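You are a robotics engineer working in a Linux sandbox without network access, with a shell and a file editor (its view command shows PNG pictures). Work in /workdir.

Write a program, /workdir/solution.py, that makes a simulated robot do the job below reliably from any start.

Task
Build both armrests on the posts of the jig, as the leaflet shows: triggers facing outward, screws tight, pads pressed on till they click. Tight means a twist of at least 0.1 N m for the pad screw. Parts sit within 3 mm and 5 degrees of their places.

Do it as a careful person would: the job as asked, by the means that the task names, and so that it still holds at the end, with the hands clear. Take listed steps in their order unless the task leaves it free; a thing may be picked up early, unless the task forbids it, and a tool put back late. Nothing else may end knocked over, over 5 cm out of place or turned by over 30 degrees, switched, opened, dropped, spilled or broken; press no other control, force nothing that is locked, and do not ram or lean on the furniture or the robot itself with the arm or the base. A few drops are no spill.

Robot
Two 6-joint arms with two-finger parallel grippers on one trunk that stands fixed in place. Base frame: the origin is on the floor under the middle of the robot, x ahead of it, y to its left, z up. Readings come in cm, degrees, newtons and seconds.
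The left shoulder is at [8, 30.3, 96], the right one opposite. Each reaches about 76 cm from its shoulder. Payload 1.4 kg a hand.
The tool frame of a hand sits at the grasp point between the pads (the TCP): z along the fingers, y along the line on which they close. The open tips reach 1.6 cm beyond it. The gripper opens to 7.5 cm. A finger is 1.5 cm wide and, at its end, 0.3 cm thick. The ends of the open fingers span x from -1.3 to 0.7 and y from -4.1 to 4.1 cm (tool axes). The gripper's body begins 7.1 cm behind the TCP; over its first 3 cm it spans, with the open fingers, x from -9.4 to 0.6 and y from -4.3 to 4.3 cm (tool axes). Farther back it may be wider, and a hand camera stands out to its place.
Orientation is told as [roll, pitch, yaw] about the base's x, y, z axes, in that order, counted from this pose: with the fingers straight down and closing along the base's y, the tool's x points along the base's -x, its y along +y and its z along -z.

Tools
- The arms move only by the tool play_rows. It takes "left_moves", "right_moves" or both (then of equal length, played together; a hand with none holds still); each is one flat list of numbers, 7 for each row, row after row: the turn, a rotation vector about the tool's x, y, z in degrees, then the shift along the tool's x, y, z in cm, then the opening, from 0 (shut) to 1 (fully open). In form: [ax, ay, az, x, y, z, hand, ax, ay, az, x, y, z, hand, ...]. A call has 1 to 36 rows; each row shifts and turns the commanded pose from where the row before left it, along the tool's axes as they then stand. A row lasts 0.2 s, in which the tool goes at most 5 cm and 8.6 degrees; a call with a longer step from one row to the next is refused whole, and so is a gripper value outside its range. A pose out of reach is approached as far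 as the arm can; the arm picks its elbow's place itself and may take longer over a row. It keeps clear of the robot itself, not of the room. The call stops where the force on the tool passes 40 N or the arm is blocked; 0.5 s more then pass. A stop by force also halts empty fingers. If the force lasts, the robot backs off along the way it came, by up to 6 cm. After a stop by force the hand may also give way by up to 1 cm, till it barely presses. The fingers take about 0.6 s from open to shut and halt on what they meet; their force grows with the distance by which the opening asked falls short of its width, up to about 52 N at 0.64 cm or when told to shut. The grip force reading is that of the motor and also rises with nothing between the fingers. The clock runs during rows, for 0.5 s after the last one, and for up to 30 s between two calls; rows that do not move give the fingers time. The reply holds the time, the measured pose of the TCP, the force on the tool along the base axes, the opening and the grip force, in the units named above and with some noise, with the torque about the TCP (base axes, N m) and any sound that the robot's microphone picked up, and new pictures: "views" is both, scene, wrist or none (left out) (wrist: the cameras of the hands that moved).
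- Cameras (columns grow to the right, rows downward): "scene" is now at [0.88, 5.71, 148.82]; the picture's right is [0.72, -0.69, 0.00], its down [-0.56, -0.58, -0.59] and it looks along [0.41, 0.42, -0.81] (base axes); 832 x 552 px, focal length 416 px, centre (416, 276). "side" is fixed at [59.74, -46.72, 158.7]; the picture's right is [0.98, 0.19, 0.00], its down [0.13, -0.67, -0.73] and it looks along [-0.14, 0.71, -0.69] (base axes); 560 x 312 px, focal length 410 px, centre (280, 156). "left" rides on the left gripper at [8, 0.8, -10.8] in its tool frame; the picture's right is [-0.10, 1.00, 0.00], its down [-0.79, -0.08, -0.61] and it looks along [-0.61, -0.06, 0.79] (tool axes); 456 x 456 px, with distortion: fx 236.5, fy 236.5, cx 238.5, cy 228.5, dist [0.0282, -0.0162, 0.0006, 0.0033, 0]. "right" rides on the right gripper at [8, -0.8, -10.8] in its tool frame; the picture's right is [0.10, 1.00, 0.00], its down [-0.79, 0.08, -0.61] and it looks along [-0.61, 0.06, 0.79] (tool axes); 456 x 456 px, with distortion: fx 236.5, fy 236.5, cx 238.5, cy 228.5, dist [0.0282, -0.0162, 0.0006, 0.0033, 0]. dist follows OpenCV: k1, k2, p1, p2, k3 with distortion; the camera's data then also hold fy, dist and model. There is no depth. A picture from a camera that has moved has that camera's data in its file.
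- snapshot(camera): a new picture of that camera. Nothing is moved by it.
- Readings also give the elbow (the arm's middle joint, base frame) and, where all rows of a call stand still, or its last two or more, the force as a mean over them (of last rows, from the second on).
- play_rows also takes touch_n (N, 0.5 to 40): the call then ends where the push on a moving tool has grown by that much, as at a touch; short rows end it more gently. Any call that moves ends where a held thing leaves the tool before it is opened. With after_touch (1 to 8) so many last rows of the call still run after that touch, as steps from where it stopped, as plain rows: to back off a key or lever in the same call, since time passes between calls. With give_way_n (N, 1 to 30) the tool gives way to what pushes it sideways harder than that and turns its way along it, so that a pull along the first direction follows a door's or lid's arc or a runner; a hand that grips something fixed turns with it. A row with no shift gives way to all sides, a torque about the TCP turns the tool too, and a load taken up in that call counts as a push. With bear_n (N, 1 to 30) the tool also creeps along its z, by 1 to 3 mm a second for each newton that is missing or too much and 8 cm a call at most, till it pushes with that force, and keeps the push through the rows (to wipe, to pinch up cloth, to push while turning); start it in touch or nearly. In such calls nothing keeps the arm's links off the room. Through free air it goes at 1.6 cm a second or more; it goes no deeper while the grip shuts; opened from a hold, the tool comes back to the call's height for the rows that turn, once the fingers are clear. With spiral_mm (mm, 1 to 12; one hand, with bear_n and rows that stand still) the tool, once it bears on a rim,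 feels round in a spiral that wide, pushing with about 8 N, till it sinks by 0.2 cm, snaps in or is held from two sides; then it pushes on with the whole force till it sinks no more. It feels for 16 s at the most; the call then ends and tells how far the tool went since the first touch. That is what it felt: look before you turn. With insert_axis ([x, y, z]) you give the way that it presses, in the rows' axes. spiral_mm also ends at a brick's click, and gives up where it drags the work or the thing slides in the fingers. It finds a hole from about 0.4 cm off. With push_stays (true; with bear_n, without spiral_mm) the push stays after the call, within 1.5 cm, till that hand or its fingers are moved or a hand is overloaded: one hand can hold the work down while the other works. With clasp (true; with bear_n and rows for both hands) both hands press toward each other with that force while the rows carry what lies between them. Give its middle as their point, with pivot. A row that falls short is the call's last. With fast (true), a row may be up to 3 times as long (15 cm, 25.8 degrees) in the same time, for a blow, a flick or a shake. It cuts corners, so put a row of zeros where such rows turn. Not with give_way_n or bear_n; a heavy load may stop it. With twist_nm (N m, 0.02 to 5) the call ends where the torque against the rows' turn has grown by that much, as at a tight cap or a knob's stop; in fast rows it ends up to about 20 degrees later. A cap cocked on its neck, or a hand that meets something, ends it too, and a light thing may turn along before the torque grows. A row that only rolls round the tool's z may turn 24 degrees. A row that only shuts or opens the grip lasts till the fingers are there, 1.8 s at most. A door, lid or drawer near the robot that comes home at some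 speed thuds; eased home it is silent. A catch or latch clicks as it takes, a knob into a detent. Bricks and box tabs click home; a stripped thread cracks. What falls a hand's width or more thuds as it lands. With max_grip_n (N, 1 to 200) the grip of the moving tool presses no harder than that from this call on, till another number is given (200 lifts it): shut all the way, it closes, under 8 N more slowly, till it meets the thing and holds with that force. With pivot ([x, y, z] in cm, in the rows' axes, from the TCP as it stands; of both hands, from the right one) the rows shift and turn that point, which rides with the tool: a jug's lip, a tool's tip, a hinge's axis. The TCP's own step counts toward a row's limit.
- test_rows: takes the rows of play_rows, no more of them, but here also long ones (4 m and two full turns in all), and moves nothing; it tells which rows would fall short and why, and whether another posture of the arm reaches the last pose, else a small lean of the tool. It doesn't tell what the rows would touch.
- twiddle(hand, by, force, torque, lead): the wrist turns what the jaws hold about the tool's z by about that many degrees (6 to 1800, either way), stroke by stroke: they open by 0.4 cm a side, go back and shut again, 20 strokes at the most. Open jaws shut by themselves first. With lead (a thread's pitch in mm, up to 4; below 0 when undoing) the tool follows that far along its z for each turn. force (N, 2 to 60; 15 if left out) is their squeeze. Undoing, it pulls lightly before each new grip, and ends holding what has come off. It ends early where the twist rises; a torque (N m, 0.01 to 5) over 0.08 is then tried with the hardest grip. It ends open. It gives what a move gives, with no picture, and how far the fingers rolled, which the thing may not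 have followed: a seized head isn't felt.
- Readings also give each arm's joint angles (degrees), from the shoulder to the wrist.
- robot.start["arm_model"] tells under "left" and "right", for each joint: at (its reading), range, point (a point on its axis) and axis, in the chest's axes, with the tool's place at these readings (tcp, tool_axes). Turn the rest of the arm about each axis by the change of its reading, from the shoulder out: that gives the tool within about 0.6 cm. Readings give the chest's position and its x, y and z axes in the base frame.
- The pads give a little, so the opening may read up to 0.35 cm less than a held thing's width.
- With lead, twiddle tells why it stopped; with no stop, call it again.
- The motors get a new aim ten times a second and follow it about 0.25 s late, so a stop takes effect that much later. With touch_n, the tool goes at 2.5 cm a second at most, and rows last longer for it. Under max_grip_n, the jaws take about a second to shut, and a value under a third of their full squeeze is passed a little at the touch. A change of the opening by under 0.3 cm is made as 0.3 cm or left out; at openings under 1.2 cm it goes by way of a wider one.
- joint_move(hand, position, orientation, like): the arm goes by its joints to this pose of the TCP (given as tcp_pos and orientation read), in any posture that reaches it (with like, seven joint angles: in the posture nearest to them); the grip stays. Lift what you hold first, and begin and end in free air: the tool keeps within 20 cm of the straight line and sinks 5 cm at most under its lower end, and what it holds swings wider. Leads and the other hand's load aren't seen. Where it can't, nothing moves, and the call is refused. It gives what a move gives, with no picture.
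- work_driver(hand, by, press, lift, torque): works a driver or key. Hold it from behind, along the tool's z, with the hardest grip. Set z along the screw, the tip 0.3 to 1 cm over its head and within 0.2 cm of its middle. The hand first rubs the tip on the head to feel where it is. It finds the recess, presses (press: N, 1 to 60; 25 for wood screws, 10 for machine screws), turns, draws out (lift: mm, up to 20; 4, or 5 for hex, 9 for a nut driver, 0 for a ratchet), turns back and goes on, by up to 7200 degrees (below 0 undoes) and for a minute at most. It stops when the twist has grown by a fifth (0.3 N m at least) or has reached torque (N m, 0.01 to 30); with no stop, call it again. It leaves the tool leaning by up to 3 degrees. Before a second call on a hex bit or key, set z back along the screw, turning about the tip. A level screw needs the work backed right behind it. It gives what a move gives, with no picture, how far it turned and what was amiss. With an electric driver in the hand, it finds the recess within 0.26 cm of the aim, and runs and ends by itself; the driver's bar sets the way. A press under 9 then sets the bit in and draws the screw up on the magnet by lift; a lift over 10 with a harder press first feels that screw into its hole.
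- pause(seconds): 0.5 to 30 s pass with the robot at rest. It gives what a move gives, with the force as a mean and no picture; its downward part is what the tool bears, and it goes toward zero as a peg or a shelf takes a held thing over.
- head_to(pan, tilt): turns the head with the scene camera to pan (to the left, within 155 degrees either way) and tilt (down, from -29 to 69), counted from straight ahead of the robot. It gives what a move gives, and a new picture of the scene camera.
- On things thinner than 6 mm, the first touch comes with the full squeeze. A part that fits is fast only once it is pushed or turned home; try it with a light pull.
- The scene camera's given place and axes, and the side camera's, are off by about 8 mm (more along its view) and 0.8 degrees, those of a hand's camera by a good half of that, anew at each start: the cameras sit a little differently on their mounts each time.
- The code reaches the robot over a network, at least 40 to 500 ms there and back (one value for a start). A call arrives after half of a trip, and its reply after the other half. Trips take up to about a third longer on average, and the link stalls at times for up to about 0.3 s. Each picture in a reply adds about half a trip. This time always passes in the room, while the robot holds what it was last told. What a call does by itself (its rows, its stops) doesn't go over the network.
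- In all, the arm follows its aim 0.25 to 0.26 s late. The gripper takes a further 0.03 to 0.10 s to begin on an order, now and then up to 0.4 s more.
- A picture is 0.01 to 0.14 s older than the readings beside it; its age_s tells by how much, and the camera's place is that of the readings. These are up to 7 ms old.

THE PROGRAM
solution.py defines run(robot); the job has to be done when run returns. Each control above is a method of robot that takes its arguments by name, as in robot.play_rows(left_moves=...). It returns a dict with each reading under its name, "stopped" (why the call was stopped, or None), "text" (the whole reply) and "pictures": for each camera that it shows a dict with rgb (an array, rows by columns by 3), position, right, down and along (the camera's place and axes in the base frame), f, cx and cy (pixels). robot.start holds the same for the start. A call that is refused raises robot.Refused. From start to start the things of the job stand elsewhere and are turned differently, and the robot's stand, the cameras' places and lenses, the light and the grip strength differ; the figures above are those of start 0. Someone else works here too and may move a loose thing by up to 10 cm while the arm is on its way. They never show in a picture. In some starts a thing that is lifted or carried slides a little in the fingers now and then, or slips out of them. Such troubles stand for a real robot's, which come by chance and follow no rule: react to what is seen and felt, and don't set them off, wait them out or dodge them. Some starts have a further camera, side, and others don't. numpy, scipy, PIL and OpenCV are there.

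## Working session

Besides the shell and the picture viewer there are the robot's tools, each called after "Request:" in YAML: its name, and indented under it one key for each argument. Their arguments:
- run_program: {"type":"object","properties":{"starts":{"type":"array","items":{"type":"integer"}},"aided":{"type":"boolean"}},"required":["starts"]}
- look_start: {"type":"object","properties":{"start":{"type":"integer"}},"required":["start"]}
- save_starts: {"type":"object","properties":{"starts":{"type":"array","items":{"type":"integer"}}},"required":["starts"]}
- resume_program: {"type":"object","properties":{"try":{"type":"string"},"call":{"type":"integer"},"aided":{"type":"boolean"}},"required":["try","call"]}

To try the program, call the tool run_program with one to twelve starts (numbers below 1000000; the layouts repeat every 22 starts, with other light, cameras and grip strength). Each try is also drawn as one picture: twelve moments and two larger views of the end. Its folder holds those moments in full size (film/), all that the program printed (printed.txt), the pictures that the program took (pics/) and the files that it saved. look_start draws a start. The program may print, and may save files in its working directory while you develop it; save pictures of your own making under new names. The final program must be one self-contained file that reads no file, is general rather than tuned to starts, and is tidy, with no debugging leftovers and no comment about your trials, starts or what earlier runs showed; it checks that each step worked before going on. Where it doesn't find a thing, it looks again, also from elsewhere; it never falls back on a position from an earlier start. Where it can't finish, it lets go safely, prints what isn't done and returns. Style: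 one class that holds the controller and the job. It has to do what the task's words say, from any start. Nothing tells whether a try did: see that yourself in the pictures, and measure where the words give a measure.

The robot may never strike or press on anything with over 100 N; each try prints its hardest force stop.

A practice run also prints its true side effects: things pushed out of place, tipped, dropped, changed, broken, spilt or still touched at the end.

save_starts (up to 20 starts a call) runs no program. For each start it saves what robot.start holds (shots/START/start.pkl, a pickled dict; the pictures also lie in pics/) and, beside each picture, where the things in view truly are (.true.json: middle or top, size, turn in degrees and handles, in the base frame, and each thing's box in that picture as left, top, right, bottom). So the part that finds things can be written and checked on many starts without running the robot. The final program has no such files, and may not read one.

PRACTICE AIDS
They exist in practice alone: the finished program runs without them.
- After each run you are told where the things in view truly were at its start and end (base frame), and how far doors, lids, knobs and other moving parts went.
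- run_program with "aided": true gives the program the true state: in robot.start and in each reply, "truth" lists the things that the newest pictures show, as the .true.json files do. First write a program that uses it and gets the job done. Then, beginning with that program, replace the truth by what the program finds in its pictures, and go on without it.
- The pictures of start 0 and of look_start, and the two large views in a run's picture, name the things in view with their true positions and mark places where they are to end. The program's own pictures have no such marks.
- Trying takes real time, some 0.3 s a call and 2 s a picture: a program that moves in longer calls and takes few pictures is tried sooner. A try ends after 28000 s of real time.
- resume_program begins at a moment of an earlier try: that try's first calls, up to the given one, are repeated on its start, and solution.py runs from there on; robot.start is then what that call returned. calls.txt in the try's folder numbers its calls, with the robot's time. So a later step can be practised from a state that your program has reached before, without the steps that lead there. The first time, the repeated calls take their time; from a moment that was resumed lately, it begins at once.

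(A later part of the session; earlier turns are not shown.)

View /workdir/v/b.png

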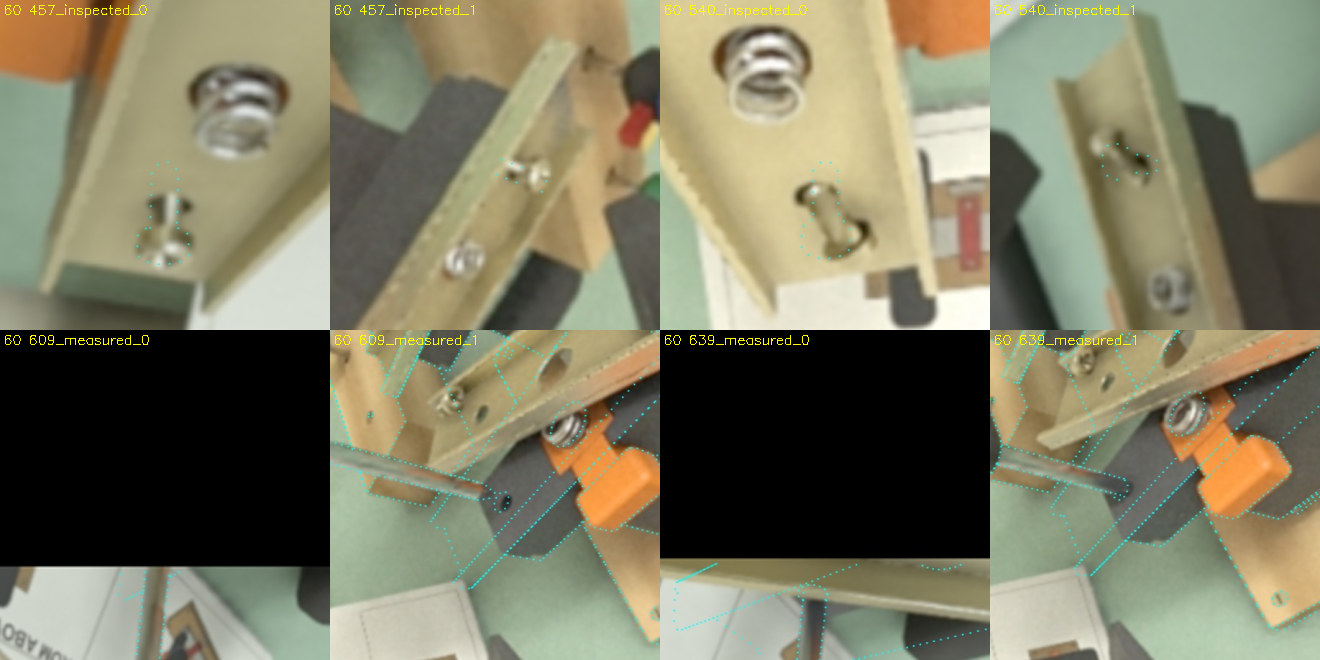

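```bash
cd /workdir && grep -v "  settle\|CHECKP\|truth" runs/068_start60/notes.txt | awk '$1>=528 && $1<=575' | cut -c1-230 | sed 's/measured \[[^]]*\] \[[^]]*\] \[[^]]*\] \[[^]]*\]/meas/' ; ls runs/068_start60/o5[4-7]* | cut -d/ -f3 | tr '\n' ' '
```

```text
528 meas [0.89 0.99 0.50 0.86 0.86 0.84 0.79 0.81]
528 hover [0.05 -0.15 1.81] [0.30 -0.98 1.20]
531 meas [0.89 0.99 0.49 0.88 0.83 0.80 0.79 0.48]
531 hover [-0.02 0.08 1.62] [0.22 -0.84 1.02]
532   probe 0.78 0.38 0 [-0.04 -0.02] 1.19
533   probe 0.78 0.42 0.20 [-0.13 -0.11] 1.19
534   probe 0.78 0.42 0.40 [-0.09 0.01] 1.19
535   probe 0.78 0.42 0.60 [-0.19 -0.01] 1.19
536   probe 0.78 0.76 0.80 [-0.51 0.04] 1.19
536 probed [-0.10 0.00 0.85] [0.03 0.07]
536 down [-0.10 0.00 0.85]
540 inspected [16 0.50 8.00 0.75] [0.21 0.19 -0.03 1.69 -1.16 0.20]
540 INSERTED screw 0.58 [0.32 0.66]
542 stock [29 31] []
543 stock [29 31] [('scr', 29, 30, 0.52)]
543 MOVE screw [29 30] left 2.98 (1, 3.6) False [33 40 130 32 119 -51] [23 26 106 6.81 97 8.38]
544 pre-grasp [0.68 0.63] [0.04 -0.17 -0.00] [0.02 -0.00 -0.01 0.01 0.01 -0.00]
549 gripped [-0.04 -0.01 0.07 0.20 0.13 -0.05] 0.96 32.10
554 meas [0.89 0.98 0.85 0.94 0.86 0.94 0.67 0.95]
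560 meas [0.90 1.00 0.91 0.92 0.86 0.94 0.60 0.90]
560 hover [-0.02 0.08 1.93] [0.72 -0.28 -0.47]
564 meas [0.89 0.98 0.89 0.95 0.87 0.92 0.79 0.88]
564 hover [-0.09 -0.11 2.06] [-0.54 -1.70 0.78]
568 meas [0.89 0.98 0.90 0.91 0.85 0.93 0.84 0.93]
568 hover [-0.00 0.07 1.66] [-0.05 0.37 0.04]
569   probe 0.82 0.45 0 [-0.17 0.09] 1.16
570   probe 0.82 0.46 0.20 [-0.15 0.01] 1.16
571   probe 0.82 0.93 0.40 [-0.55 0.10] 1.16
571 probed [-0.02 0.02 0.72] [0.01 0.12]
571 down [-0.02 0.02 0.72]
575 inspected [18 0.72 9.00 0.67] [-0.04 0.06 0.03 3.61 -2.54 0.07]
575 INSERTED screw 0.70 [0.12 0.71]
o540_inspected_0.jpg o540_inspected_1.jpg o544_pre-grasp_0.jpg o554_measured_0.jpg o554_measured_1.jpg o560_measured_0.jpg o560_measured_1.jpg o564_measured_0.jpg o564_measured_1.jpg o568_measured_0.jpg o568_measured_1.jpg o575_inspected_0.jpg o575_inspected_1.jpg o577_driver_0.jpg 
```

```bash
cd /workdir && python3 t_v.py 068_60 3 567 568 574 575 && python3 - <<'E'
from devb import *
L=readlog('068_start60')
for i in range(568,576):
    c,k,d,s=L[i];print(i,c,d.get('left_tcp_pos'),d.get('left_orientation'),d.get('left_wrist_force'),d.get('left_opening'),[ (t['centre'],t.get('tilt')) for t in d.get('truth',[]) if t['name']=='pad plate' and t['centre'][1]>7] if d.get('pictures') else '')
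E
```

```text
568 snapshot None None None None [([55.5, 14.0, 86.4], 0)]
569 play_rows [51.18, 14.21, 88.02] [2.0, -39.8, -11.9] [-0.9, -0.6, 0.5] 0.96 
570 play_rows [51.22, 14.26, 88.01] [1.9, -39.8, -11.8] [-1.9, 0.7, -1.4] 0.96 
571 play_rows [51.25, 14.13, 87.54] [2.0, -39.6, -12.0] [5.1, -1.6, -0.5] 0.96 
572 play_rows [51.51, 14.07, 87.85] [1.6, -40.2, -11.7] [-0.2, 1.1, 1.4] 1.86 
573 play_rows [51.51, 14.08, 91.79] [1.6, -40.6, -11.5] [-0.3, -1.0, 0.0] 1.86 
574 snapshot None None None None [([54.8, 12.0, 87.0], 14)]
575 snapshot None None None None [([54.8, 12.0, 87.0], 14)]
```

View /workdir/v/a.png

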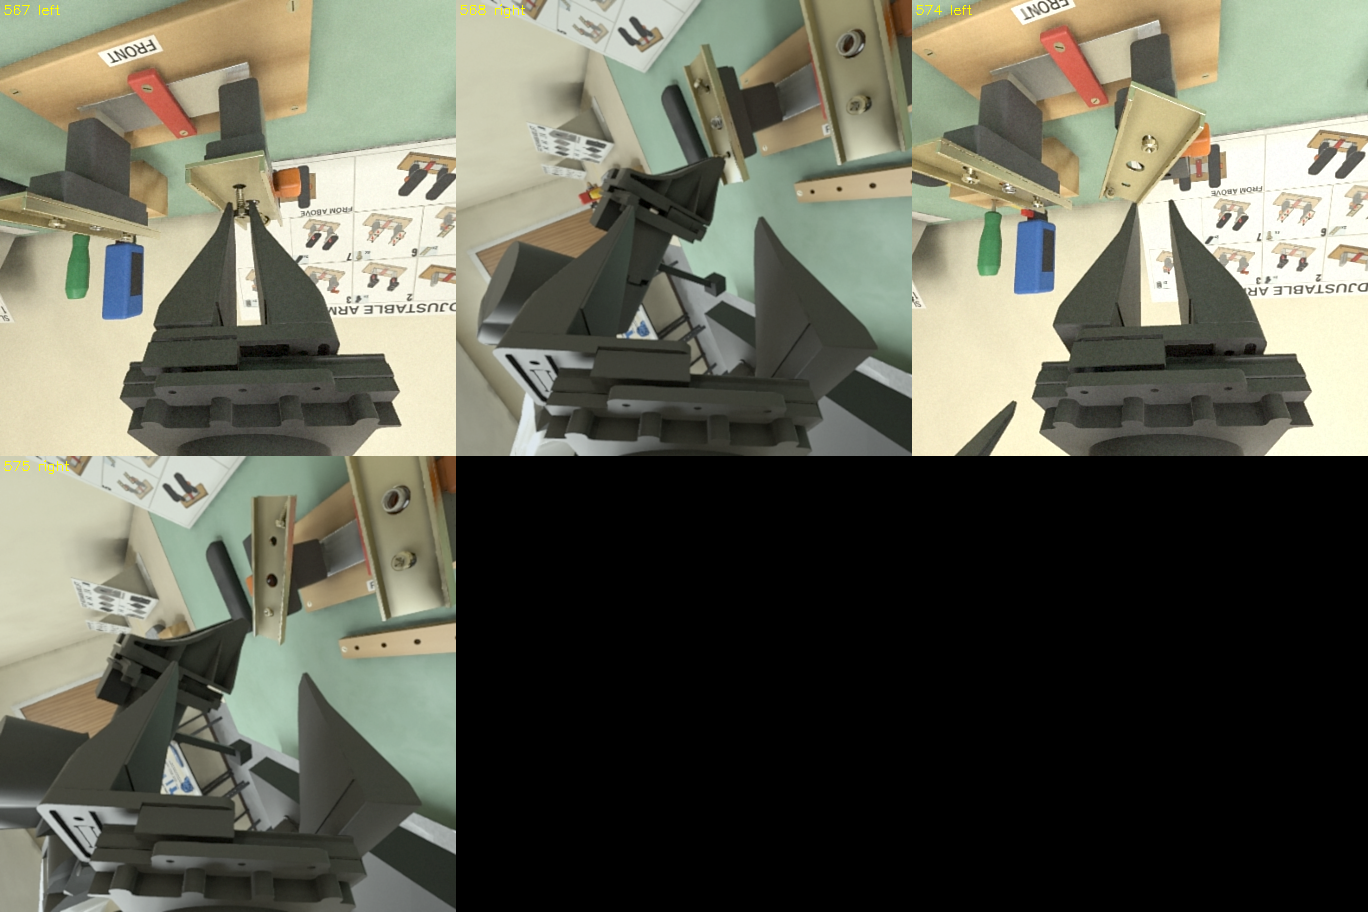

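```bash
cd /workdir && cat > light.py <<'E'
from devb import *
def light(run):
    f='runs/%s/light.pkl'%run
    if not os.path.exists(f):
        L=readlog(run)
        pickle.dump([(c,k,{a:(list(b) if a=='pictures' else b) for a,b in d.items() if a!='arm_model'},s) for c,k,d,s in L],open(f,'wb'))
    return pickle.load(open(f,'rb'))
def runs(*tags): return [d.split('/')[1] for t in tags for d in sorted(glob.glob('runs/%s_*'%t)) if os.path.exists(d+'/log.pkl')]
def notes(run): return [(int(l.split()[0]),l.split(None,1)[1].strip()) for l in open('runs/%s/notes.txt'%run) if l[:1].isdigit() and ' ' in l.strip()]
E
cat > t_rel.py <<'E'
from light import *
rows=[]
for r in runs('064','068'):
    L=light(r);mv=None
    for n,l in notes(r):
        if l.startswith('MOVE'): mv=l
        if l.startswith('down') and ' screw' in mv:
            a='left' if ' left ' in mv else 'right'
            p0,p1=(np.array(L[k][2][a+'_tcp_pos']) for k in (n,n+1))
            o=L[n][2][a+'_orientation'];side,hole=eval(mv[mv.index('('):mv.index(')')+1])
            R=Rotation.from_euler('xyz',o,degrees=True).as_matrix();tilt=np.degrees(np.arccos(R[2,2]))
            rows.append((round((p1-p0)[2],2),r[-2:],n,'near' if side*hole>0 else 'far',round(tilt),round(o[2]),l[5:]))
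rows.sort()
print(len(rows),[x[0] for x in rows]);[print(x) for x in rows[-8:]]
E
python3 t_rel.py; sed -n '/^FINGER =/,/^PALM/p' src/a_geo.py; sed -n '/^def hand_beads/,/^def /p' src/a_geo.py | head -12
```

```text
74 [np.float64(-0.28), np.float64(-0.22), np.float64(-0.17), np.float64(-0.13), np.float64(-0.08), np.float64(-0.04), np.float64(-0.03), np.float64(-0.03), np.float64(-0.03), np.float64(-0.03), np.float64(-0.02), np.float64(-0.02), np.float64(-0.02), np.float64(-0.02), np.float64(-0.02), np.float64(-0.02), np.float64(-0.02), np.float64(-0.01), np.float64(-0.01), np.float64(-0.01), np.float64(-0.01), np.float64(-0.01), np.float64(-0.01), np.float64(-0.01), np.float64(-0.01), np.float64(-0.01), np.float64(-0.01), np.float64(-0.01), np.float64(-0.01), np.float64(-0.01), np.float64(0.0), np.float64(0.0), np.float64(0.0), np.float64(0.0), np.float64(0.0), np.float64(0.0), np.float64(0.0), np.float64(0.0), np.float64(0.0), np.float64(0.0), np.float64(0.0), np.float64(0.0), np.float64(0.0), np.float64(0.0), np.float64(0.0), np.float64(0.0), np.float64(0.0), np.float64(0.0), np.float64(0.0), np.float64(0.01), np.float64(0.01), np.float64(0.01), np.float64(0.01), np.float64(0.01), np.float64(0.01), np.float64(0.01), np.float64(0.01), np.float64(0.01), np.float64(0.01), np.float64(0.01), np.float64(0.01), np.float64(0.02), np.float64(0.02), np.float64(0.02), np.float64(0.02), np.float64(0.02), np.float64(0.02), np.float64(0.03), np.float64(0.03), np.float64(0.04), np.float64(0.05), np.float64(0.06), np.float64(0.1), np.float64(0.31)]
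(np.float64(0.02), '62', 622, 'near', 57, 44, '[0.01 0.11 0.79]')
(np.float64(0.03), '27', 645, 'near', 49, -71, '[-0.13 -0.07 0.70]')
(np.float64(0.03), '30', 405, 'far', 72, 2, '[-0.02 0.13 0.69]')
(np.float64(0.04), '23', 490, 'near', 39, -10, '[0.06 -0.05 0.81]')
(np.float64(0.05), '48', 628, 'far', 70, 6, '[0.03 -0.18 0.75]')
(np.float64(0.06), '54', 513, 'far', 38, 7, '[0.07 -0.04 0.80]')
(np.float64(0.1), '25', 490, 'far', 38, -12, '[-0.04 -0.04 0.82]')
(np.float64(0.31), '60', 571, 'near', 40, -12, '[-0.02 0.02 0.72]')
FINGER = finger_beads()
GRIPPER = np.vstack([beads([x, -3.4, -7.9], [x, 3.4, -7.9], 4, 1.1) for x in (-0.3, -3, -5.8, -8.6)] + [
    beads([-4.4, 0, -11], [-4.4, 0, -17.5], 3, 3.4), beads([-8.4, -1, -10], [-8.4, 1, -10], 2, 1.5),
    beads([0, 0, -12.1], [6, 0, -12.1], 4, 1.0), beads([8.7, -0.6, -12], [8.7, 0.6, -12], 2, 1.9)])
PALM = GRIPPER + [0, 0, 0, 0.8]
def hand_beads(opening):
    finger = FINGER + [0, opening / 2, 0, 0]
    return np.vstack([finger, finger * [1, -1, 1, 1], PALM])


def bulk(opening=FULL_OPENING):
```

```bash
cd /workdir && sed -n '/^def finger_beads/,/^FINGER =/p' src/a_geo.py; grep -n "finger" src/b2_models.py | cut -c1-220; cat > t_rel2.py <<'E'
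from light import *
class R: start={}
import itertools
out=[]
for r in runs('064','068'):
    L=light(r);mv=None
    S=sorted(glob.glob('runs/%s/state_0*.pkl'%r))
    for n,l in notes(r):
        if l.startswith('MOVE'): mv=l;n0=n
        if l.startswith('down') and ' screw' in mv:
            a='left' if ' left ' in mv else 'right'
            after=[f for f in S if int(f[-8:-4])>n]
            if not after: continue
            st=pickle.load(open(after[0],'rb'))
            arm=st['arms'][a];s=L[n][3][a];arm.base=s['base'];tool=forward(arm,s['q'])
            pl=min((t for t in st['things'] if t.kind=='plate' and not t.loose),key=lambda t:norm(t.pose[:3,3]-tool[:3,3]))
            B=np.reshape(BOXES['plate'],(-1,3,2))[1:]
            fr=[inv(pl.pose@shift(*b.mean(1))) for b in B];hv=[(b[:,1]-b[:,0])/2 for b in B]
            g=[float(box_gap(place_beads(tool,hand_beads(o)),fr,hv)) for o in (0.96,1.46,1.86)]
            dz=L[n+1][2][a+'_tcp_pos'][2]-L[n][2][a+'_tcp_pos'][2]
            loc=inv(pl.pose)@tool
            out.append((g[2],r[-2:],n,np.round(g,2),round(dz,2),'tilt %.0f'%np.degrees(np.arccos(-loc[2,2])),'skew %.0f'%np.degrees(np.arcsin(loc[1,1])),fmt(apply(loc,FINGERTIPS))))
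out.sort(key=first)
for o in out[:14]: print(*o[1:])
print(np.percentile([o[0] for o in out],[10,25,50,75]))
E
python3 t_rel2.py
```

```text
def finger_beads():
    """Points on one shut finger; its thickness grows along y."""
    levels = np.r_[1.55, 1.1, np.arange(0.8, -1.4, -0.3), -1.8, -3.3, -4.5, -5.1, -6.6]
    known = [-5.1, -4.5, -3.3, -1.8, -0.9, 0, 1.55]
    backs = np.interp(levels, known, [-9.4, -7, -5, -3.3, -2.5, -1.75, -0.45])
    thick = np.interp(levels, known, [2.2, 2.0, 1.55, 1.1, 0.8, 0.55, 0.3])
    return np.vstack([beads([0.65, y, z], [back, y, z], int(2 + (0.65 - back) / 2.2), np.clip(-0.15 * (z + 1.5), 0, 0.7))
                      for z, back, t in zip(levels, backs, thick) for y in (0, t)])


FINGER = finger_beads()
50:def finger_pieces():
80:    'finger': finger_pieces(),
81:    'finger base': [piece(prism(-4.2, 0.7, 0, 1.3, -2.6, -2.6), prism(-7.4, 0.7, 0, 2.3, -4.6, -4.6), outline=False),
23 530 [ 0.1  -0.03 -0.09] 0.01 tilt 50 skew -61 [0.48 3.68 1.03]
27 645 [-0.01 -0.08 -0.08] 0.03 tilt 47 skew -69 [0.66 3.78 1.03]
50 519 [ 0.14  0.03 -0.  ] 0.0 tilt 57 skew 63 [-0.22 3.68 1.07]
31 452 [0.39 0.18 0.02] -0.01 tilt 62 skew -1 [0.20 -3.54 1.04]
27 462 [0.35 0.17 0.02] 0.0 tilt 71 skew 2 [-0.08 -3.68 1.14]
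30 479 [0.39 0.19 0.03] -0.02 tilt 66 skew -1 [0.11 -3.10 0.97]
30 405 [0.37 0.19 0.05] 0.03 tilt 68 skew -1 [-0.00 -3.56 0.96]
30 434 [0.48 0.25 0.06] 0.01 tilt 40 skew -12 [0.16 4.18 1.01]
56 490 [0.4  0.22 0.07] -0.03 tilt 63 skew -9 [0.09 -3.44 1.18]
31 589 [0.44 0.26 0.07] -0.01 tilt 39 skew 21 [-0.09 3.81 0.98]
28 507 [0.48 0.28 0.1 ] -0.08 tilt 65 skew 0 [0.08 -3.30 0.98]
56 432 [0.44 0.26 0.11] -0.28 tilt 72 skew -0 [0.08 -3.53 1.24]
54 617 [0.18 0.14 0.11] -0.02 tilt 51 skew -60 [0.23 3.64 1.14]
44 704 [0.27 0.22 0.12] -0.01 tilt 40 skew -58 [0.21 -3.40 0.97]
[0.06 0.14 0.22 0.27]
```

```bash
cd /workdir && cat > t_s.py <<'E'
# t_s.py run kind : history of true places of a kind
from light import *
r=sys.argv[1].replace('_','_start');name=[k for k,v in KIND.items() if v==sys.argv[2]][0]
L=light(r);known=[];ev=[]
for i,(c,k,d,s) in enumerate(L):
    if d.get('pictures'):
        for t in d.get('truth',[]):
            if t['name']==name and all(norm(np.array(t['centre'])-p)>.45 for p in known):
                known.append(np.array(t['centre']))
                if not any(v['held']==sys.argv[2] for v in s.values()): ev.append((i,'at %s y%s t%s'%(t['centre'],t.get('yaw'),t.get('tilt'))))
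for n,l in notes(r):
    w=l.split()
    if w[0] in('TROUBLE','tipped') or w[0] in('MOVE','RAKE','GATHER','INSERTED') and w[1]==sys.argv[2]: ev.append((n,l[:110]))
for e in sorted(ev,key=first): print(*e)
E
python3 t_s.py 068_51 screw; echo;  python3 t_s.py 068_59 screw
```

```text
0 at [32.0, 25.4, 74.4] y139.0 t78
0 at [57.1, 18.0, 75.1] y52.0 t115
0 at [28.7, 10.5, 74.4] y135.0 t78
6 at [63.7, -10.4, 74.4] y145.0 t77
67 GATHER screw [64 -11] inf
70 MOVE screw [64 -11] right 7.47 None True [20 77 35 41 100 20] [23 16 149 3.41 62 -64]
71 at [68.7, -17.3, 74.4] y29.0 t78
73 TROUBLE the screw is no longer where it was
182 TROUBLE the column is no longer where it was
435 tipped 0.60 [43 19 81]
447 at [42.0, 13.8, 74.9] y-112.0 t180
468 tipped 1.33 [28 -38 81]
547 MOVE screw [29 11] left 3.34 (1, -3.6) False [27 54 91 59 75 30] [37 52 67 17 117 25]
578 at [59.2, -1.0, 86.3] y160.0 t0
579 INSERTED screw 0.68 [0.23 0.68]
583 MOVE screw [32 26] left 3.25 (1, 3.6) False [37 45 116 41 119 -50] [40 43 76 26 115 32]
706 at [52.0, -1.1, 86.3] y-150.0 t0
707 INSERTED screw 0.69 [0.16 0.65]
709 MOVE screw [42 14] right 6.73 None True [56 58 72 20 114 36] [-16 43 110 51 90 -0.84]
725 at [27.5, -35.5, 74.4] y-100.0 t78
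725 MOVE screw [27 -35] right 6.12 None False [-18 43 113 49 88 4.25] [-20 32 135 28 70 53]
747 at [28.0, -28.2, 74.4] y-149.0 t78
747 MOVE screw [27 -28] right 2.96 (-1, 3.6) False [42 35 141 21 122 -61] [16 37 88 13 94 5.32]
778 at [59.2, -15.0, 86.3] y131.0 t0
779 INSERTED screw 0.70 [0.13 0.66]
788 TROUBLE no hand gets at the screw
791 TROUBLE no hand gets at the screw
794 TROUBLE no hand gets at the screw
798 TROUBLE no hand gets at the screw
802 TROUBLE no hand gets at the screw
926 TROUBLE no screw was found

0 at [59.8, -19.1, 74.4] y-14.0 t78
0 at [48.5, 3.3, 74.4] y9.0 t78
0 at [46.9, 23.7, 74.7] y77.0 t78
0 at [37.8, -15.6, 74.4] y172.0 t78
54 GATHER screw [47 4.49] inf
56 MOVE screw [47 4.49] right 6.39 None True [41 60 64 36 105 37] [62 39 106 10 90 1.24]
79 at [27.4, 9.6, 74.4] y99.0 t78
80 TROUBLE the column is no longer where it was
450 at [50.8, 3.6, 88.2] y75.0 t79
454 at [51.5, 3.7, 88.0] y78.0 t78
470 at [51.3, 3.7, 87.1] y77.0 t78
474 at [51.3, 3.7, 86.6] y78.0 t78
520 MOVE screw [37 -14] right 6.19 None False [24 28 126 5.47 84 -16] [57 59 68 33 94 11]
536 at [35.8, 12.8, 74.4] y173.0 t78
604 MOVE screw [59 -17] right 7.81 None True [3.39 60 73 24 50 -56] [68 57 82 -4.05 85 -4.86]
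627 at [28.5, 24.0, 74.4] y-86.0 t78
627 MOVE screw [26 11] left 3.17 (1, -3.6) False [41 57 83 66 85 7.58] [30 41 87 3.54 105 14]
680 at [59.2, 4.0, 86.3] y155.0 t0
681 INSERTED screw 0.77 [0.26 0.72]
683 MOVE screw [35 15] left 3.14 (1, 3.6) False [11 59 86 60 62 45] [33 33 95 14 105 19]
763 at [52.8, 3.6, 86.6] y91.0 t78
763 at [52.0, 4.0, 86.3] y156.0 t0
764 INSERTED screw 0.52 [0.11 0.67]
766 MOVE screw [27 26] left 6.37 None False [13 32 125 35 88 4.67] [39 59 72 61 87 8.89]
788 at [35.9, 4.7, 74.4] y-111.0 t78
788 MOVE screw [34 6.55] right 3.31 (-1, 3.6) False [69 66 69 55 125 -74] [23 41 82 16 98 9.54]
816 at [59.2, -10.0, 86.3] y146.0 t0
817 INSERTED screw 0.73 [0.14 0.71]
881 TROUBLE no screw was found
998 TROUBLE no screw was found
```

```bash
cd /workdir && grep "stock\|clutter\|TROUBLE\|GATHER\|MOVE" runs/068_start59/notes.txt | awk '$1<=100 || ($1>=436 && $1<=450)' | grep "scr\|clutter\|TROUBLE" | sed "s/('\(pad\|col\|tri\|spr\)'[^)]*),\? \?//g" | cut -c1-250; echo; grep "stock\|clutter\|TROUBLE\|GATHER\|MOVE" runs/068_start51/notes.txt | awk '$1>=67 && $1<=112' | sed "s/('\(pad\|col\|tri\|spr\)'[^)]*),\? \?//g" | cut -c1-250
```

```text
34 stock [49 -1.55] [('pla', 50, 25, 0.76), ('scr', 47, 4, 0.38), ('scr', 59, -17, 0.3), ('scr', 46, -29, 0.29), ('scr', 46, -27, 0.28), ('scr', 59, -26, 0.24), ('scr', 52, -26, 0.21), ('scr', 59, -29, 0.2), ]
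39 stock [47 -18] [('scr', 37, -14, 0.69), ('scr', 46, -27, 0.66)]
48 stock [31 -20] [('scr', 37, -14, 0.69), ]
51 stock [47 4.64] [('scr', 47, 4, 0.66)]
54 stock [58 -26] [('pla', 52, -28, 0.77), ('scr', 59, -17, 0.72)]
54 GATHER screw [47 4.49] inf
56 stock [47 4.83] [('scr', 47, 4, 0.66)]
56 MOVE screw [47 4.49] right 6.39 None True [41 60 64 36 105 37] [62 39 106 10 90 1.24]
80 TROUBLE the column is no longer where it was
82 stock [49 -1.55] [('pla', 50, 25, 0.76), ('pla', 52, -28, 0.77), ('scr', 27, 11, 0.33), ('scr', 59, -17, 0.72), ('scr', 37, -14, 0.69), ('scr', 66, -44, 0.21), ('scr', 74, -44, 0.2), ('scr', 41, -44, 0.19), ]
100 stock [43 -19] [('pla', 52, -28, 0.77), ('scr', 37, -14, 0.69)]

67 stock [53 -33] [('pla', 53, -33, 0.8)]
67 clutter 0.06 6.50
67 GATHER screw [64 -11] inf
70 stock [64 -10] [('scr', 64, -11, 0.51)]
70 MOVE screw [64 -11] right 7.47 None True [20 77 35 41 100 20] [23 16 149 3.41 62 -64]
73 TROUBLE the screw is no longer where it was
75 stock [50 -7.80] [('pla', 53, -33, 0.8), ('pla', 56, 19, 0.79), ('scr', 68, -17, 0.34), ('scr', 32, 25, 0.53), ('scr', 29, 11, 0.53), ('scr', 46, 1, 0.19), ]
77 stock [68 -17] []
79 stock [45 1.10] []
80 stock [56 19] [('pla', 56, 19, 0.8), ]
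80 clutter 0.24 -1.70
82 stock [53 -33] [('pla', 53, -33, 0.78)]
82 clutter 0.09 6.50
85 stock [65 2.14] []
88 stock [69 -46] []
89 stock [21 -52] []
91 stock [56 38] []
92 stock [47 14] [('pla', 56, 20, 0.82), ]
96 stock [55 -54] []
97 stock [41 -18] []
98 stock [65 -22] []
99 stock [25 -32] []
101 stock [26 18] [('scr', 32, 26, 0.6), ('scr', 29, 11, 0.55)]
103 stock [25 -5.70] []
105 stock [32 38] [('scr', 32, 26, 0.6)]
108 stock [62 26] []
110 stock [39 -52] []
112 stock [46 40] []
```

```bash
cd /workdir && python3 t_v.py 068_59 3 39 100 && cp v/a.png v/c.png && python3 t_v.py 068_51 2 77 98 && python3 -c "
import cv2,numpy as np
a,b=cv2.imread('v/c.png'),cv2.imread('v/a.png');cv2.imwrite('v/a.png',np.hstack([a[:456,:912],b[:456,:912]]))"
```

```text
(no output)
```

View /workdir/v/a.png

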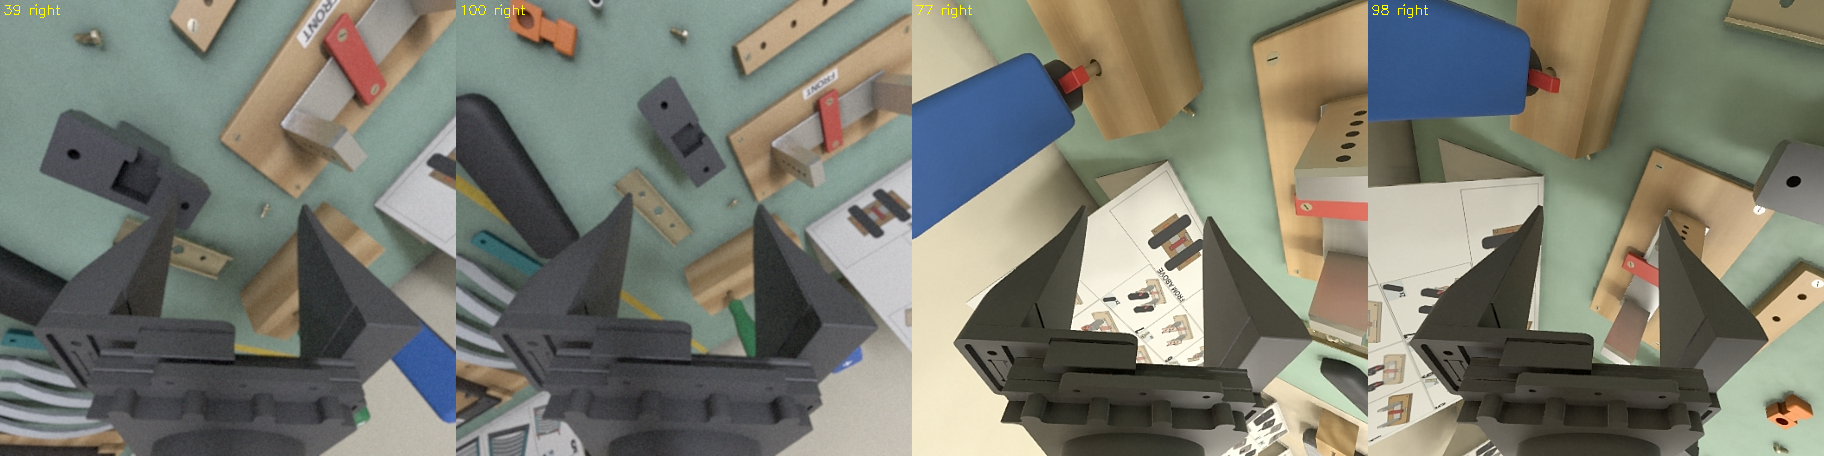

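```bash
cd /workdir && python3 t_s.py 068_62 screw | cut -c1-150; echo;  python3 t_s.py 068_46 spring | cut -c1-150; echo; python3 t_s.py 068_44 screw | head -24| cut -c1-150;  echo; python3 t_s.py 068_58 screw | head -10| cut -c1-150
```

```text
0 at [55.4, 46.5, 74.4] y69.0 t78
0 at [20.8, 33.7, 74.4] y34.0 t77
0 at [52.1, 6.1, 74.4] y134.0 t78
8 at [70.4, 27.7, 74.4] y-79.0 t78
55 GATHER screw [55 47] inf
56 MOVE screw [55 47] left 8.49 None True [-15 48 94 7.62 107 26] [14 21 142 -1.70 60 -56]
81 at [34.3, 17.1, 74.4] y-45.0 t78
300 TROUBLE the spring is no longer where it was
380 TROUBLE the plate is not in the fingers
418 RAKE screw right [19 35 75] [4.35 -1.17 0.00] 0 [70 81 38 17 53 3.70]
433 MOVE screw [52 6.23] left 6.48 None False [24 62 61 49 64 -71] [34 19 142 3.39 68 -53]
451 MOVE screw [70 28] left 8.97 None True [5.62 69 56 12 107 18] [56 36 117 22 135 84]
461 TROUBLE the screw is not in the fingers
463 at [14.6, 7.9, 5.0] y154.0 t78
463 at [28.6, 12.2, 74.4] y142.0 t78
523 MOVE screw [20 34] left 7.56 None False [-28 40 128 45 82 13] [15 68 64 67 62 55]
550 at [42.8, 8.9, 74.4] y-11.0 t78
550 MOVE screw [28 12] left 3.57 (1, -3.6) False [53 44 105 48 102 -34] [-11 11 137 -20 118 20]
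592 at [46.0, 44.7, 86.3] y-118.0 t0
593 INSERTED screw 0.78 [0.10 0.63]
596 MOVE screw [34 18] left 3.57 (1, 3.6) False [3.57 30 132 18 69 89] [-1.73 -0.74 149 -16 125 27]
625 at [41.0, 39.6, 86.3] y-121.0 t0
626 INSERTED screw 0.68 [0.10 0.60]
628 MOVE screw [42 9.18] left 3.25 (-1, 3.6) False [50 51 98 34 123 -85] [-12 28 103 11 65 -29]
674 at [56.0, 34.8, 86.3] y137.0 t0
675 INSERTED screw 0.69 [0.10 0.79]
731 TROUBLE no screw was found
843 TROUBLE no screw was found

0 at [65.1, 9.4, 74.9] y-171.0 t0
0 at [31.7, -7.5, 74.9] y-93.0 t0
202 MOVE spring [31 -7.02] right 1.82 (-1, 'spring') False [41 21 141 -13 88 -3.03] [22 43 73 33 85 -7.69]
239 at [55.5, -10.0, 85.8] y-105.0 t0
240 INSERTED spring 0.96 [0.05 0.07]
242 MOVE spring [65 9.05] left 3.17 (1, 'spring') False [12 69 55 19 56 -36] [26 35 95 3.03 88 -1.33]
252 TROUBLE the spring is not in the fingers
255 at [73.3, 24.4, 74.6] y-8.0 t90
429 TROUBLE no spring was found
592 TROUBLE no spring was found
687 TROUBLE no spring was found
828 TROUBLE no spring was found
907 RAKE spring right [69 -55 75] [-12 7.02 0.00] 0 [-23 82 35 22 66 -87]
977 MOVE spring [59 -52] right 3.33 None False [-11 77 37 48 133 64] [34 55 88 67 89 1.50]
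980 TROUBLE the spring is no longer where it was
986 MOVE spring [59 -52] right 6.63 None False [-9.21 81 32 52 138 69] [34 51 93 62 89 1.63]
1003 TROUBLE the spring is not in the fingers
1021 MOVE spring [59 -52] right 4.02 None False [-12 77 35 49 128 62] [44 57 87 68 100 -15]
1038 TROUBLE the spring is not in the fingers

0 at [26.5, 30.7, 74.4] y-60.0 t78
0 at [55.6, 20.0, 74.4] y-3.0 t78
0 at [47.1, 15.9, 74.4] y-155.0 t78
0 at [60.9, 37.3, 74.4] y-163.0 t78
53 TROUBLE a part is no longer where it was
55 GATHER screw [63 38] inf
56 MOVE screw [63 38] left 7.48 None True [-8.69 61 64 26 80 -17] [-35 14 150 -8.52 108 35]
63 TROUBLE the screw is not in the fingers
70 at [59.2, 36.7, 74.4] y73.0 t78
75 GATHER screw [61 38] inf
77 TROUBLE a part is no longer where it was
127 TROUBLE a part is no longer where it was
129 GATHER screw [61 38] inf
131 MOVE screw [61 38] left 12.46 None True [-2.87 61 64 34 112 43] [-35 14 150 -8.52 108 35]
139 TROUBLE the screw is not in the fingers
142 at [61.6, 37.0, 74.4] y-146.0 t78
146 GATHER screw [63 38] inf
147 MOVE screw [63 38] left 7.06 None True [-8.61 58 72 16 80 -15] [-54 18 144 4.65 58 -66]
175 at [25.8, 48.0, 74.4] y177.0 t78
553 MOVE screw [57 21] left 6.71 None True [11 57 71 32 85 -14] [7.11 17 144 3.59 78 -37]
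570 at [31.8, 25.5, 74.4] y-7.0 t78
570 MOVE screw [27 31] left 6.22 None False [0.95 33 124 38 92 -6.73] [16 24 141 23 103 -59]
587 at [26.1, 31.4, 74.4] y-129.0 t78
587 MOVE screw [49 17] left 6.27 None False [16 51 83 47 99 90] [29 17 143 12 85 -32]

0 at [66.5, 13.4, 74.4] y-91.0 t78
0 at [43.6, 14.0, 74.4] y78.0 t78
0 at [53.2, -26.9, 75.1] y69.0 t43
0 at [38.6, -12.0, 74.4] y-152.0 t78
61 GATHER screw [69 14] 2.72
62 MOVE screw [69 13] left 6.57 None True [17 70 53 18 95 6.91] [62 37 120 -17 91 1.61]
69 TROUBLE the screw is not in the fingers
76 at [65.1, 12.9, 74.4] y-166.0 t78
82 GATHER screw [67 13] 6.93
83 MOVE screw [67 13] left 5.60 None True [13 67 59 16 75 -18] [62 37 120 -17 91 1.61]
```

```bash
cd /workdir && cat > t_sl.py <<'E'
from light import *
for r in runs('064','068'):
    L=light(r);mv=None;g=None
    for n,l in notes(r):
        if l.startswith('MOVE'): mv=l
        if l.startswith('gripped'): g=(n,l[l.index(']')+1:])
        if l.startswith('TROUBLE') and ('not in the fingers' in l or 'made out' in l):
            a='left' if ' left ' in mv else 'right'
            print(r[-2:],n,mv.split()[1],'tw' if ' True ' in mv else '', 'grip@%d'%g[0],g[1],'|',' ; '.join('%s w%.2f%s'%(fmt(np.array(L[k][2].get(a+'_tcp_pos',[0]))),L[k][2].get(a+'_opening',-1),' STOP'+L[k][2]['stopped'][9:14]+'/%d'%(len(L[k][1][a+'_moves'])/7) if L[k][2].get('stopped') else '') for k in range(max(g[0],n-3),n+1) if L[k][0]=='play_rows'))
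E
python3 t_sl.py; python3 - <<'E'
import pickle,glob,json
import numpy as np
for s in (18,2,0):
    f=glob.glob('/workdir/shots/%d/*scene.true.json'%s)+glob.glob('/workdir/shots/%d/pics/*scene.true.json'%s)
    print(s,f[:1])
E
```

```text
23 417 screw tw grip@416  0.03 0.00 | [64 -23 75] w0.03 ; [64 -23 79] w0.03
28 42 screw tw grip@41  0.00 37.80 | [65 6.49 76] w0.00 STOPn row/3 ; [65 6.41 80] w0.00
28 375 plate  grip@373  3.94 32.40 | [48 33 76] w3.94 ; [47 33 79] w3.94 ; [52 21 91] w0.00 STOPn row/12
33 117 column  grip@116  0.00 38.90 | [39 3.88 82] w0.00 ; [39 3.70 86] w0.00
35 375 screw  grip@373  0.96 28.30 | [63 -11 76] w0.96 ; [63 -11 79] w0.96 ; [28 18 79] w0.00 STOPn row/29
38 137 trigger  grip@136  0.00 0.00 | [29 -20 76] w0.00 ; [29 -20 79] w0.00
40 397 plate tw grip@396  0.00 7.60 | [68 17 77] w0.00 ; [68 17 80] w0.00
40 504 screw tw grip@503  0.00 13.30 | [70 28 77] w0.00 ; [70 28 81] w0.00
43 73 column  grip@71  3.75 53.70 | [33 26 82] w3.75 ; [33 26 85] w3.75 ; [38 25 89] w0.00 STOPn row/19
44 63 screw tw grip@62  0.04 0.10 | [61 37 76] w0.04 ; [61 38 80] w0.04
44 139 screw tw grip@138  0.04 0.20 | [60 36 76] w0.04 ; [59 36 79] w0.04
46 252 spring  grip@250  1.03 26.50 | [65 8.81 77] w1.03 ; [65 8.85 81] w1.03 ; [64 7.52 88] w0.00 STOPn row/19
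46 1003 spring  grip@1002  0.08 0.10 | [61 -50 76] w0.08 ; [60 -49 76] w0.08
46 1038 spring  grip@1037  0.00 41.00 | [61 -50 76] w0.00 ; [59 -50 76] w0.00
54 162 column  grip@161  0.00 38.30 | [34 24 82] w0.00 ; [34 24 86] w0.00
58 69 screw tw grip@68  0.00 0.00 | [67 13 76] w0.00 ; [67 13 79] w0.00
62 380 plate tw grip@379  0.00 0.40 | [67 18 77] w0.00 ; [67 18 80] w0.00
62 461 screw tw grip@459  0.32 33.10 | [70 28 77] w0.32 ; [70 28 79] w0.32 ; [35 3.34 103] w0.00 STOPn row/25
18 ['/workdir/shots/18/pics/000_scene.true.json']
2 ['/workdir/shots/2/pics/000_scene.true.json']
0 ['/workdir/shots/0/pics/000_scene.true.json']
```

```bash
cd /workdir && grep -n "LIMITS\|^PARKED\|^UPPER\|^BONES\|^FRICTION\|^STIFF" src/a_geo.py | cut -c1-200; sed -n '/^def joint_room/,/^def joint_torques/p;/^def altitude/,/^def /p' src/a_geo.py | head -30; python3 - <<'E'
import pickle,json
import numpy as np
s=pickle.load(open('/workdir/shots/0/start.pkl','rb'));print([j['range'] for j in s['arm_model']['left']['joints']])
for k in (2,6,0):
    T={}
    for cam in('scene','side','left','right'):
        try: d=json.load(open('/workdir/shots/%d/pics/000_%s.true.json'%(k,cam)))
        except: continue
        for t in (d if isinstance(d,list) else d['things']):
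            if t['name'] in('edge strip','back slat','leaflet'): T[t['name'],tuple(t['centre'])]=(t['size'],t.get('yaw'))
    print(k,T)
E
```

```text
86:LIMITS = np.array([[-140, 165], [-85, 115], [16, 172], [-85, 85], [5, 175], [-115, 115]], float)
89:STIFFNESS = np.radians([80, 80, 80, 10, 10, 10])
90:PARKED = np.array([-115, 12, 72, 62, 90, 0.0])
102:FRICTION_PLAY = np.array([0.22, 0.1, 0.28, 0.35, 0.3, 0.3])
103:FRICTION_BY_REACH = np.array([0, 0.016, 0, 0, 0, 0])
149:    room = np.minimum(q - LIMITS[:, 0], LIMITS[:, 1] - q) - [0, 0, 8, 0, 0, 0]
def joint_room(q):
    """Degrees left to the nearest joint limit or to the straight elbow; negative if out of reach."""
    room = np.minimum(q - LIMITS[:, 0], LIMITS[:, 1] - q) - [0, 0, 8, 0, 0, 0]
    return np.nan_to_num(room.min(-1), nan=-99)


def beads(a, b, count, radius):
    return np.c_[np.linspace(a, b, count), np.full(count, radius)]


def finger_beads():
    """Points on one shut finger; its thickness grows along y."""
    levels = np.r_[1.55, 1.1, np.arange(0.8, -1.4, -0.3), -1.8, -3.3, -4.5, -5.1, -6.6]
    known = [-5.1, -4.5, -3.3, -1.8, -0.9, 0, 1.55]
    backs = np.interp(levels, known, [-9.4, -7, -5, -3.3, -2.5, -1.75, -0.45])
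    thick = np.interp(levels, known, [2.2, 2.0, 1.55, 1.1, 0.8, 0.55, 0.3])
    return np.vstack([beads([0.65, y, z], [back, y, z], int(2 + (0.65 - back) / 2.2), np.clip(-0.15 * (z + 1.5), 0, 0.7))
                      for z, back, t in zip(levels, backs, thick) for y in (0, t)])


FINGER = finger_beads()
GRIPPER = np.vstack([beads([x, -3.4, -7.9], [x, 3.4, -7.9], 4, 1.1) for x in (-0.3, -3, -5.8, -8.6)] + [
    beads([-4.4, 0, -11], [-4.4, 0, -17.5], 3, 3.4), beads([-8.4, -1, -10], [-8.4, 1, -10], 2, 1.5),
    beads([0, 0, -12.1], [6, 0, -12.1], 4, 1.0), beads([8.7, -0.6, -12], [8.7, 0.6, -12], 2, 1.9)])
PALM = GRIPPER + [0, 0, 0, 0.8]
ARM = [beads([0, 0, 8], [0, 0, 26.4], 4, 4.8), beads([-5, 0, 4], [-6, 0, 24.5], 5, 4.6),
       np.vstack([beads([0, 0, 4], [0, 0, 7.4], 2, 4.5), beads([-4.5, 0, 7.4], [-7.4, 0, 7.4], 2, 4.2), [-3, 0, 3, 4]])]
TRUNK = [shift(4, 0, -60)] * 2, np.array([[20.7, 38, 41], [20.7, 45, 28.5]])

Traceback (most recent call last):
  File "<stdin>", line 3, in <module>
KeyError: 'joints'
```

View /workdir/runs/068_start46/pics/000_scene.png

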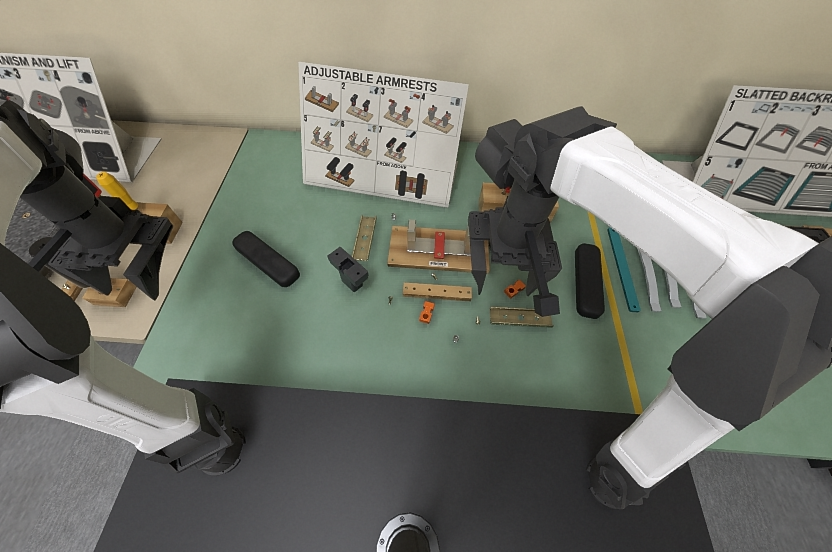

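```bash
cd /workdir && python3 - <<'E'
import pickle,json
import numpy as np
s=pickle.load(open('/workdir/shots/0/start.pkl','rb'));m=s['arm_model']['left'];print(m.keys() if isinstance(m,dict) else type(m));print(str(m)[:900])
for k in (2,6):
    T={}
    for cam in('scene','side','left','right'):
        try: d=json.load(open('/workdir/shots/%d/pics/000_%s.true.json'%(k,cam)))
        except: continue
        for t in (d if isinstance(d,list) else d['things']):
            if t['name'] in('edge strip','back slat','leaflet'): T[t['name'],tuple(t['centre'])]=(t['size'],t.get('yaw'))
    print(k,T)
E
sed -n '/^def altitude/,/^def /p' src/a_geo.py | head -8; grep -n "^def inverse" -A22 src/a_geo.py | cut -d- -f2- | cut -c1-170
```

```text
dict_keys(['at', 'range', 'point', 'axis', 'slides', 'tcp', 'tool_axes'])
{'at': [-8.83, -4.06, 0.0, 104.9, 79.3, 90.5, -9.43], 'range': [[-148.0, 173.0], [-88.0, 118.0], [0.0, 0.0], [2.0, 175.0], [-88.0, 88.0], [2.0, 178.0], [-118.0, 118.0]], 'point': [[6.0, 30.0, -4.09], [7.98, 30.3, 0.0], [7.98, 30.3, 0.0], [6.13, 30.02, 26.33], [31.02, 33.88, 27.62], [34.91, 34.49, 20.21], [30.99, 33.91, 16.69]], 'axis': [[0.0, 0.0, -1.0], [-0.1535, 0.9882, 0.0], [0.0, 0.0, 0.0], [-0.1535, 0.9882, 0.0], [-0.1535, 0.9882, 0.0], [0.9881, 0.1535, -0.0026], [0.0039, -0.0083, 1.0]], 'slides': [False, False, False, False, False, False, False], 'tcp': [26.54, 34.07, 3.61], 'tool_axes': [[-0.9999, 0.0105, 0.004], [0.0106, 0.9999, 0.0083], [-0.0039, 0.0083, -1.0]]}
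2 {('edge strip', (54.1, -49.0, 74.4)): ([2.4, 24.6, 0.8], -90.0), ('back slat', (55.6, -54.0, 75.4)): ([26.8, 2.0, 2.8], 0.0)}
6 {('edge strip', (54.1, -39.0, 74.4)): ([2.4, 24.6, 0.8], -90.0), ('back slat', (55.6, -44.0, 75.4)): ([26.8, 2.0, 2.8], 0.0)}
def altitude(tool):
    """How high the lowest part of a hand is over the table."""
    spheres = place_beads(tool, bulk())
    return (spheres[..., 2] - spheres[..., 3]).min(-1) - TABLE


def box_gap(spheres, frames, halves):
122:def inverse(arm, tool):
    """Joint angles for tool poses (..., 4, 4); nan where the arm is too short."""
    side, tool = arm.side, inv(arm.base) @ tool
    wrist = apply(tool, [-4.4, 0, -16.63])
    heading = np.degrees(np.arctan2(wrist[..., 1], wrist[..., 0]))
    local = rot(Z, -heading) @ tool
    pitch = np.degrees(np.arctan2(local[..., 0, 2], local[..., 2, 2])) % 360
    lean = -np.degrees(np.arcsin(np.clip(local[..., 1, 2], -1, 1)))
    roll = yaw_of(rot(X, -lean) @ rot(Y, -pitch) @ local)
    out = np.hypot(wrist[..., 0], wrist[..., 1]) - 2 - 7.4 * np.sin(np.radians(pitch))
    up = wrist[..., 2] - 7.4 * np.cos(np.radians(pitch))
    upper, fore = 26.4, np.hypot(6, 24.5)
    cosine = (out ** 2 + up ** 2 - upper ** 2 - fore ** 2) / (2 * upper * fore)
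    bend = np.arccos(np.where(abs(cosine) <= 1, cosine, np.nan))
    shoulder = np.degrees(np.arctan2(out, up) - np.arctan2(fore * np.sin(bend), upper + fore * np.cos(bend)))
    elbow = np.degrees(bend + np.arctan2(6, 24.5))
    return np.stack([-side * heading, shoulder, elbow, pitch - shoulder - elbow, 90 - side * lean, -side * roll], -1)


def joint_torques(arm, q, point, force):
    """Torques (N m) at the joints from a force at a point of the tool."""
    spots = apply(forward(arm, q + NUDGES), point)
    return (spots[1:] - spots[0]) @ force / np.radians(1)
```

```bash
cd /workdir && cat > t_tw.py <<'E'
from light import *
for r in runs('068'):
    L=light(r);mv=None
    for n,l in notes(r):
        if l.startswith('MOVE'): mv=l;n0=n
        if l.startswith('pre-grasp'): pg=l;npg=n
        if l.startswith('gripped') and mv and mv.split()[1] in('screw','plate') and ' True ' in mv and n-n0<25:
            a='left' if ' left ' in mv else 'right';d=L[n][2];k=mv.split()[1]
            tcp=np.array(L[n-1][2][a+'_tcp_pos'])
            T=[t for t in L[npg][2].get('truth',[]) or L[npg-1][2].get('truth',[]) if KIND.get(t['name'])==k]
            T=min(T,key=lambda t:norm(np.array(t['centre'])-tcp)) if T else None
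            R=Rotation.from_euler('xyz',d[a+'_orientation'],degrees=True).as_matrix()
            close=np.degrees(np.arctan2(R[1,1],R[0,1]))
            print(r[-2:],n,k,'w%.2f'%d[a+'_opening'],'F',L[n][1].get('max_grip_n'),'open %.1f'%L[n-1][2][a+'_opening'],'tilt %.0f'%np.degrees(np.arccos(R[2,2])),'axis-vs-closing',T and round((T['yaw']-close+90)%180-90),T and T['tilt'],l[8:l.index(']')+1][:18],pg[10:pg.index(']',pg.index(']')+1)+1])
E
python3 t_tw.py
```

```text
44 62 screw w0.04 F 10 open 2.7 tilt 28 axis-vs-closing -68 78 [0.03 0.04 0.04 -0 [0.79 0.74] [0.14 0.03 0.00]
44 138 screw w0.04 F 10 open 2.7 tilt 29 axis-vs-closing -71 78 [0.01 0.07 0.02 -0 [0.45 0.82] [0.26 -0.81 -0.00]
44 155 screw w0.33 F 10 open 2.6 tilt 33 axis-vs-closing -49 78 [0.01 -0.06 -0.00  [0.70 0.70] [0.22 0.03 0.01]
44 497 plate w3.92 F 40 open 6.9 tilt 34 axis-vs-closing -38 0 [0.12 0.01 0.02 -0 [0.91] [0.10 0.25 0.01]
44 562 screw w0.99 F 30 open 2.3 tilt 18 axis-vs-closing -70 78 [-0.02 0.02 0.00 0 [0.94 0.88] [0.33 -0.06 0.00]
48 650 screw w0.97 F 30 open 1.8 tilt 46 axis-vs-closing -1 78 [0.00 -0.38 -0.06  [0.75 0.80] [0.37 -0.56 -0.00]
50 57 screw w0.34 F 10 open 2.6 tilt 42 axis-vs-closing 20 78 [-0.04 -0.02 0.01  [0.79 0.75] [0.36 -0.05 0.01]
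51 718 screw w0.34 F 30 open 1.6 tilt 39 axis-vs-closing -35 180 [-0.05 -0.01 -0.11 [0.54 0.57] [0.43 0.22 -0.00]
54 54 screw w0.99 F 30 open 2.5 tilt 29 axis-vs-closing -1 78 [0.03 0.00 0.02 0. [0.72 0.72] [-0.04 0.05 0.00]
54 86 screw w0.35 F 10 open 2.7 tilt 48 axis-vs-closing -35 78 [0.04 0.01 0.08 -0 [0.85 0.85] [0.09 -0.14 0.01]
56 445 screw w0.34 F 30 open 1.4 tilt 39 axis-vs-closing -27 180 [-0.11 -0.04 0.00  [0.75 0.79] [0.29 -0.03 -0.00]
58 68 screw w0.00 F 30 open 2.5 tilt 40 axis-vs-closing 8 78 [0.01 -0.01 -0.06  [0.80 0.72] [0.31 0.07 0.01]
58 89 screw w0.98 F 30 open 2.4 tilt 40 axis-vs-closing -38 78 [-0.07 0.07 -0.02  [0.85 0.80] [0.18 -0.32 0.01]
59 72 screw w0.32 F 10 open 2.7 tilt 24 axis-vs-closing -81 78 [0.28 -0.12 0.25 0 [0.78 0.83] [-0.01 -0.10 -0.00]
59 610 screw w0.32 F 30 open 2.5 tilt 46 axis-vs-closing 11 78 [-0.00 -0.07 0.05  [0.84 0.84] [0.07 0.27 0.01]
62 61 screw w1.00 F 30 open 2.3 tilt 36 axis-vs-closing -66 78 [-0.00 -0.03 0.03  [0.82 0.82] [0.03 0.16 0.01]
62 379 plate w0.00 F 40 open 6.9 tilt 47 axis-vs-closing 35 0 [0.03 0.00 -0.04 - [0.80] [-0.13 -0.10 0.04]
62 459 screw w0.32 F 30 open 2.5 tilt 47 axis-vs-closing -5 78 [0.09 0.05 -0.02 - [0.58 0.54] [0.09 0.33 0.01]
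```

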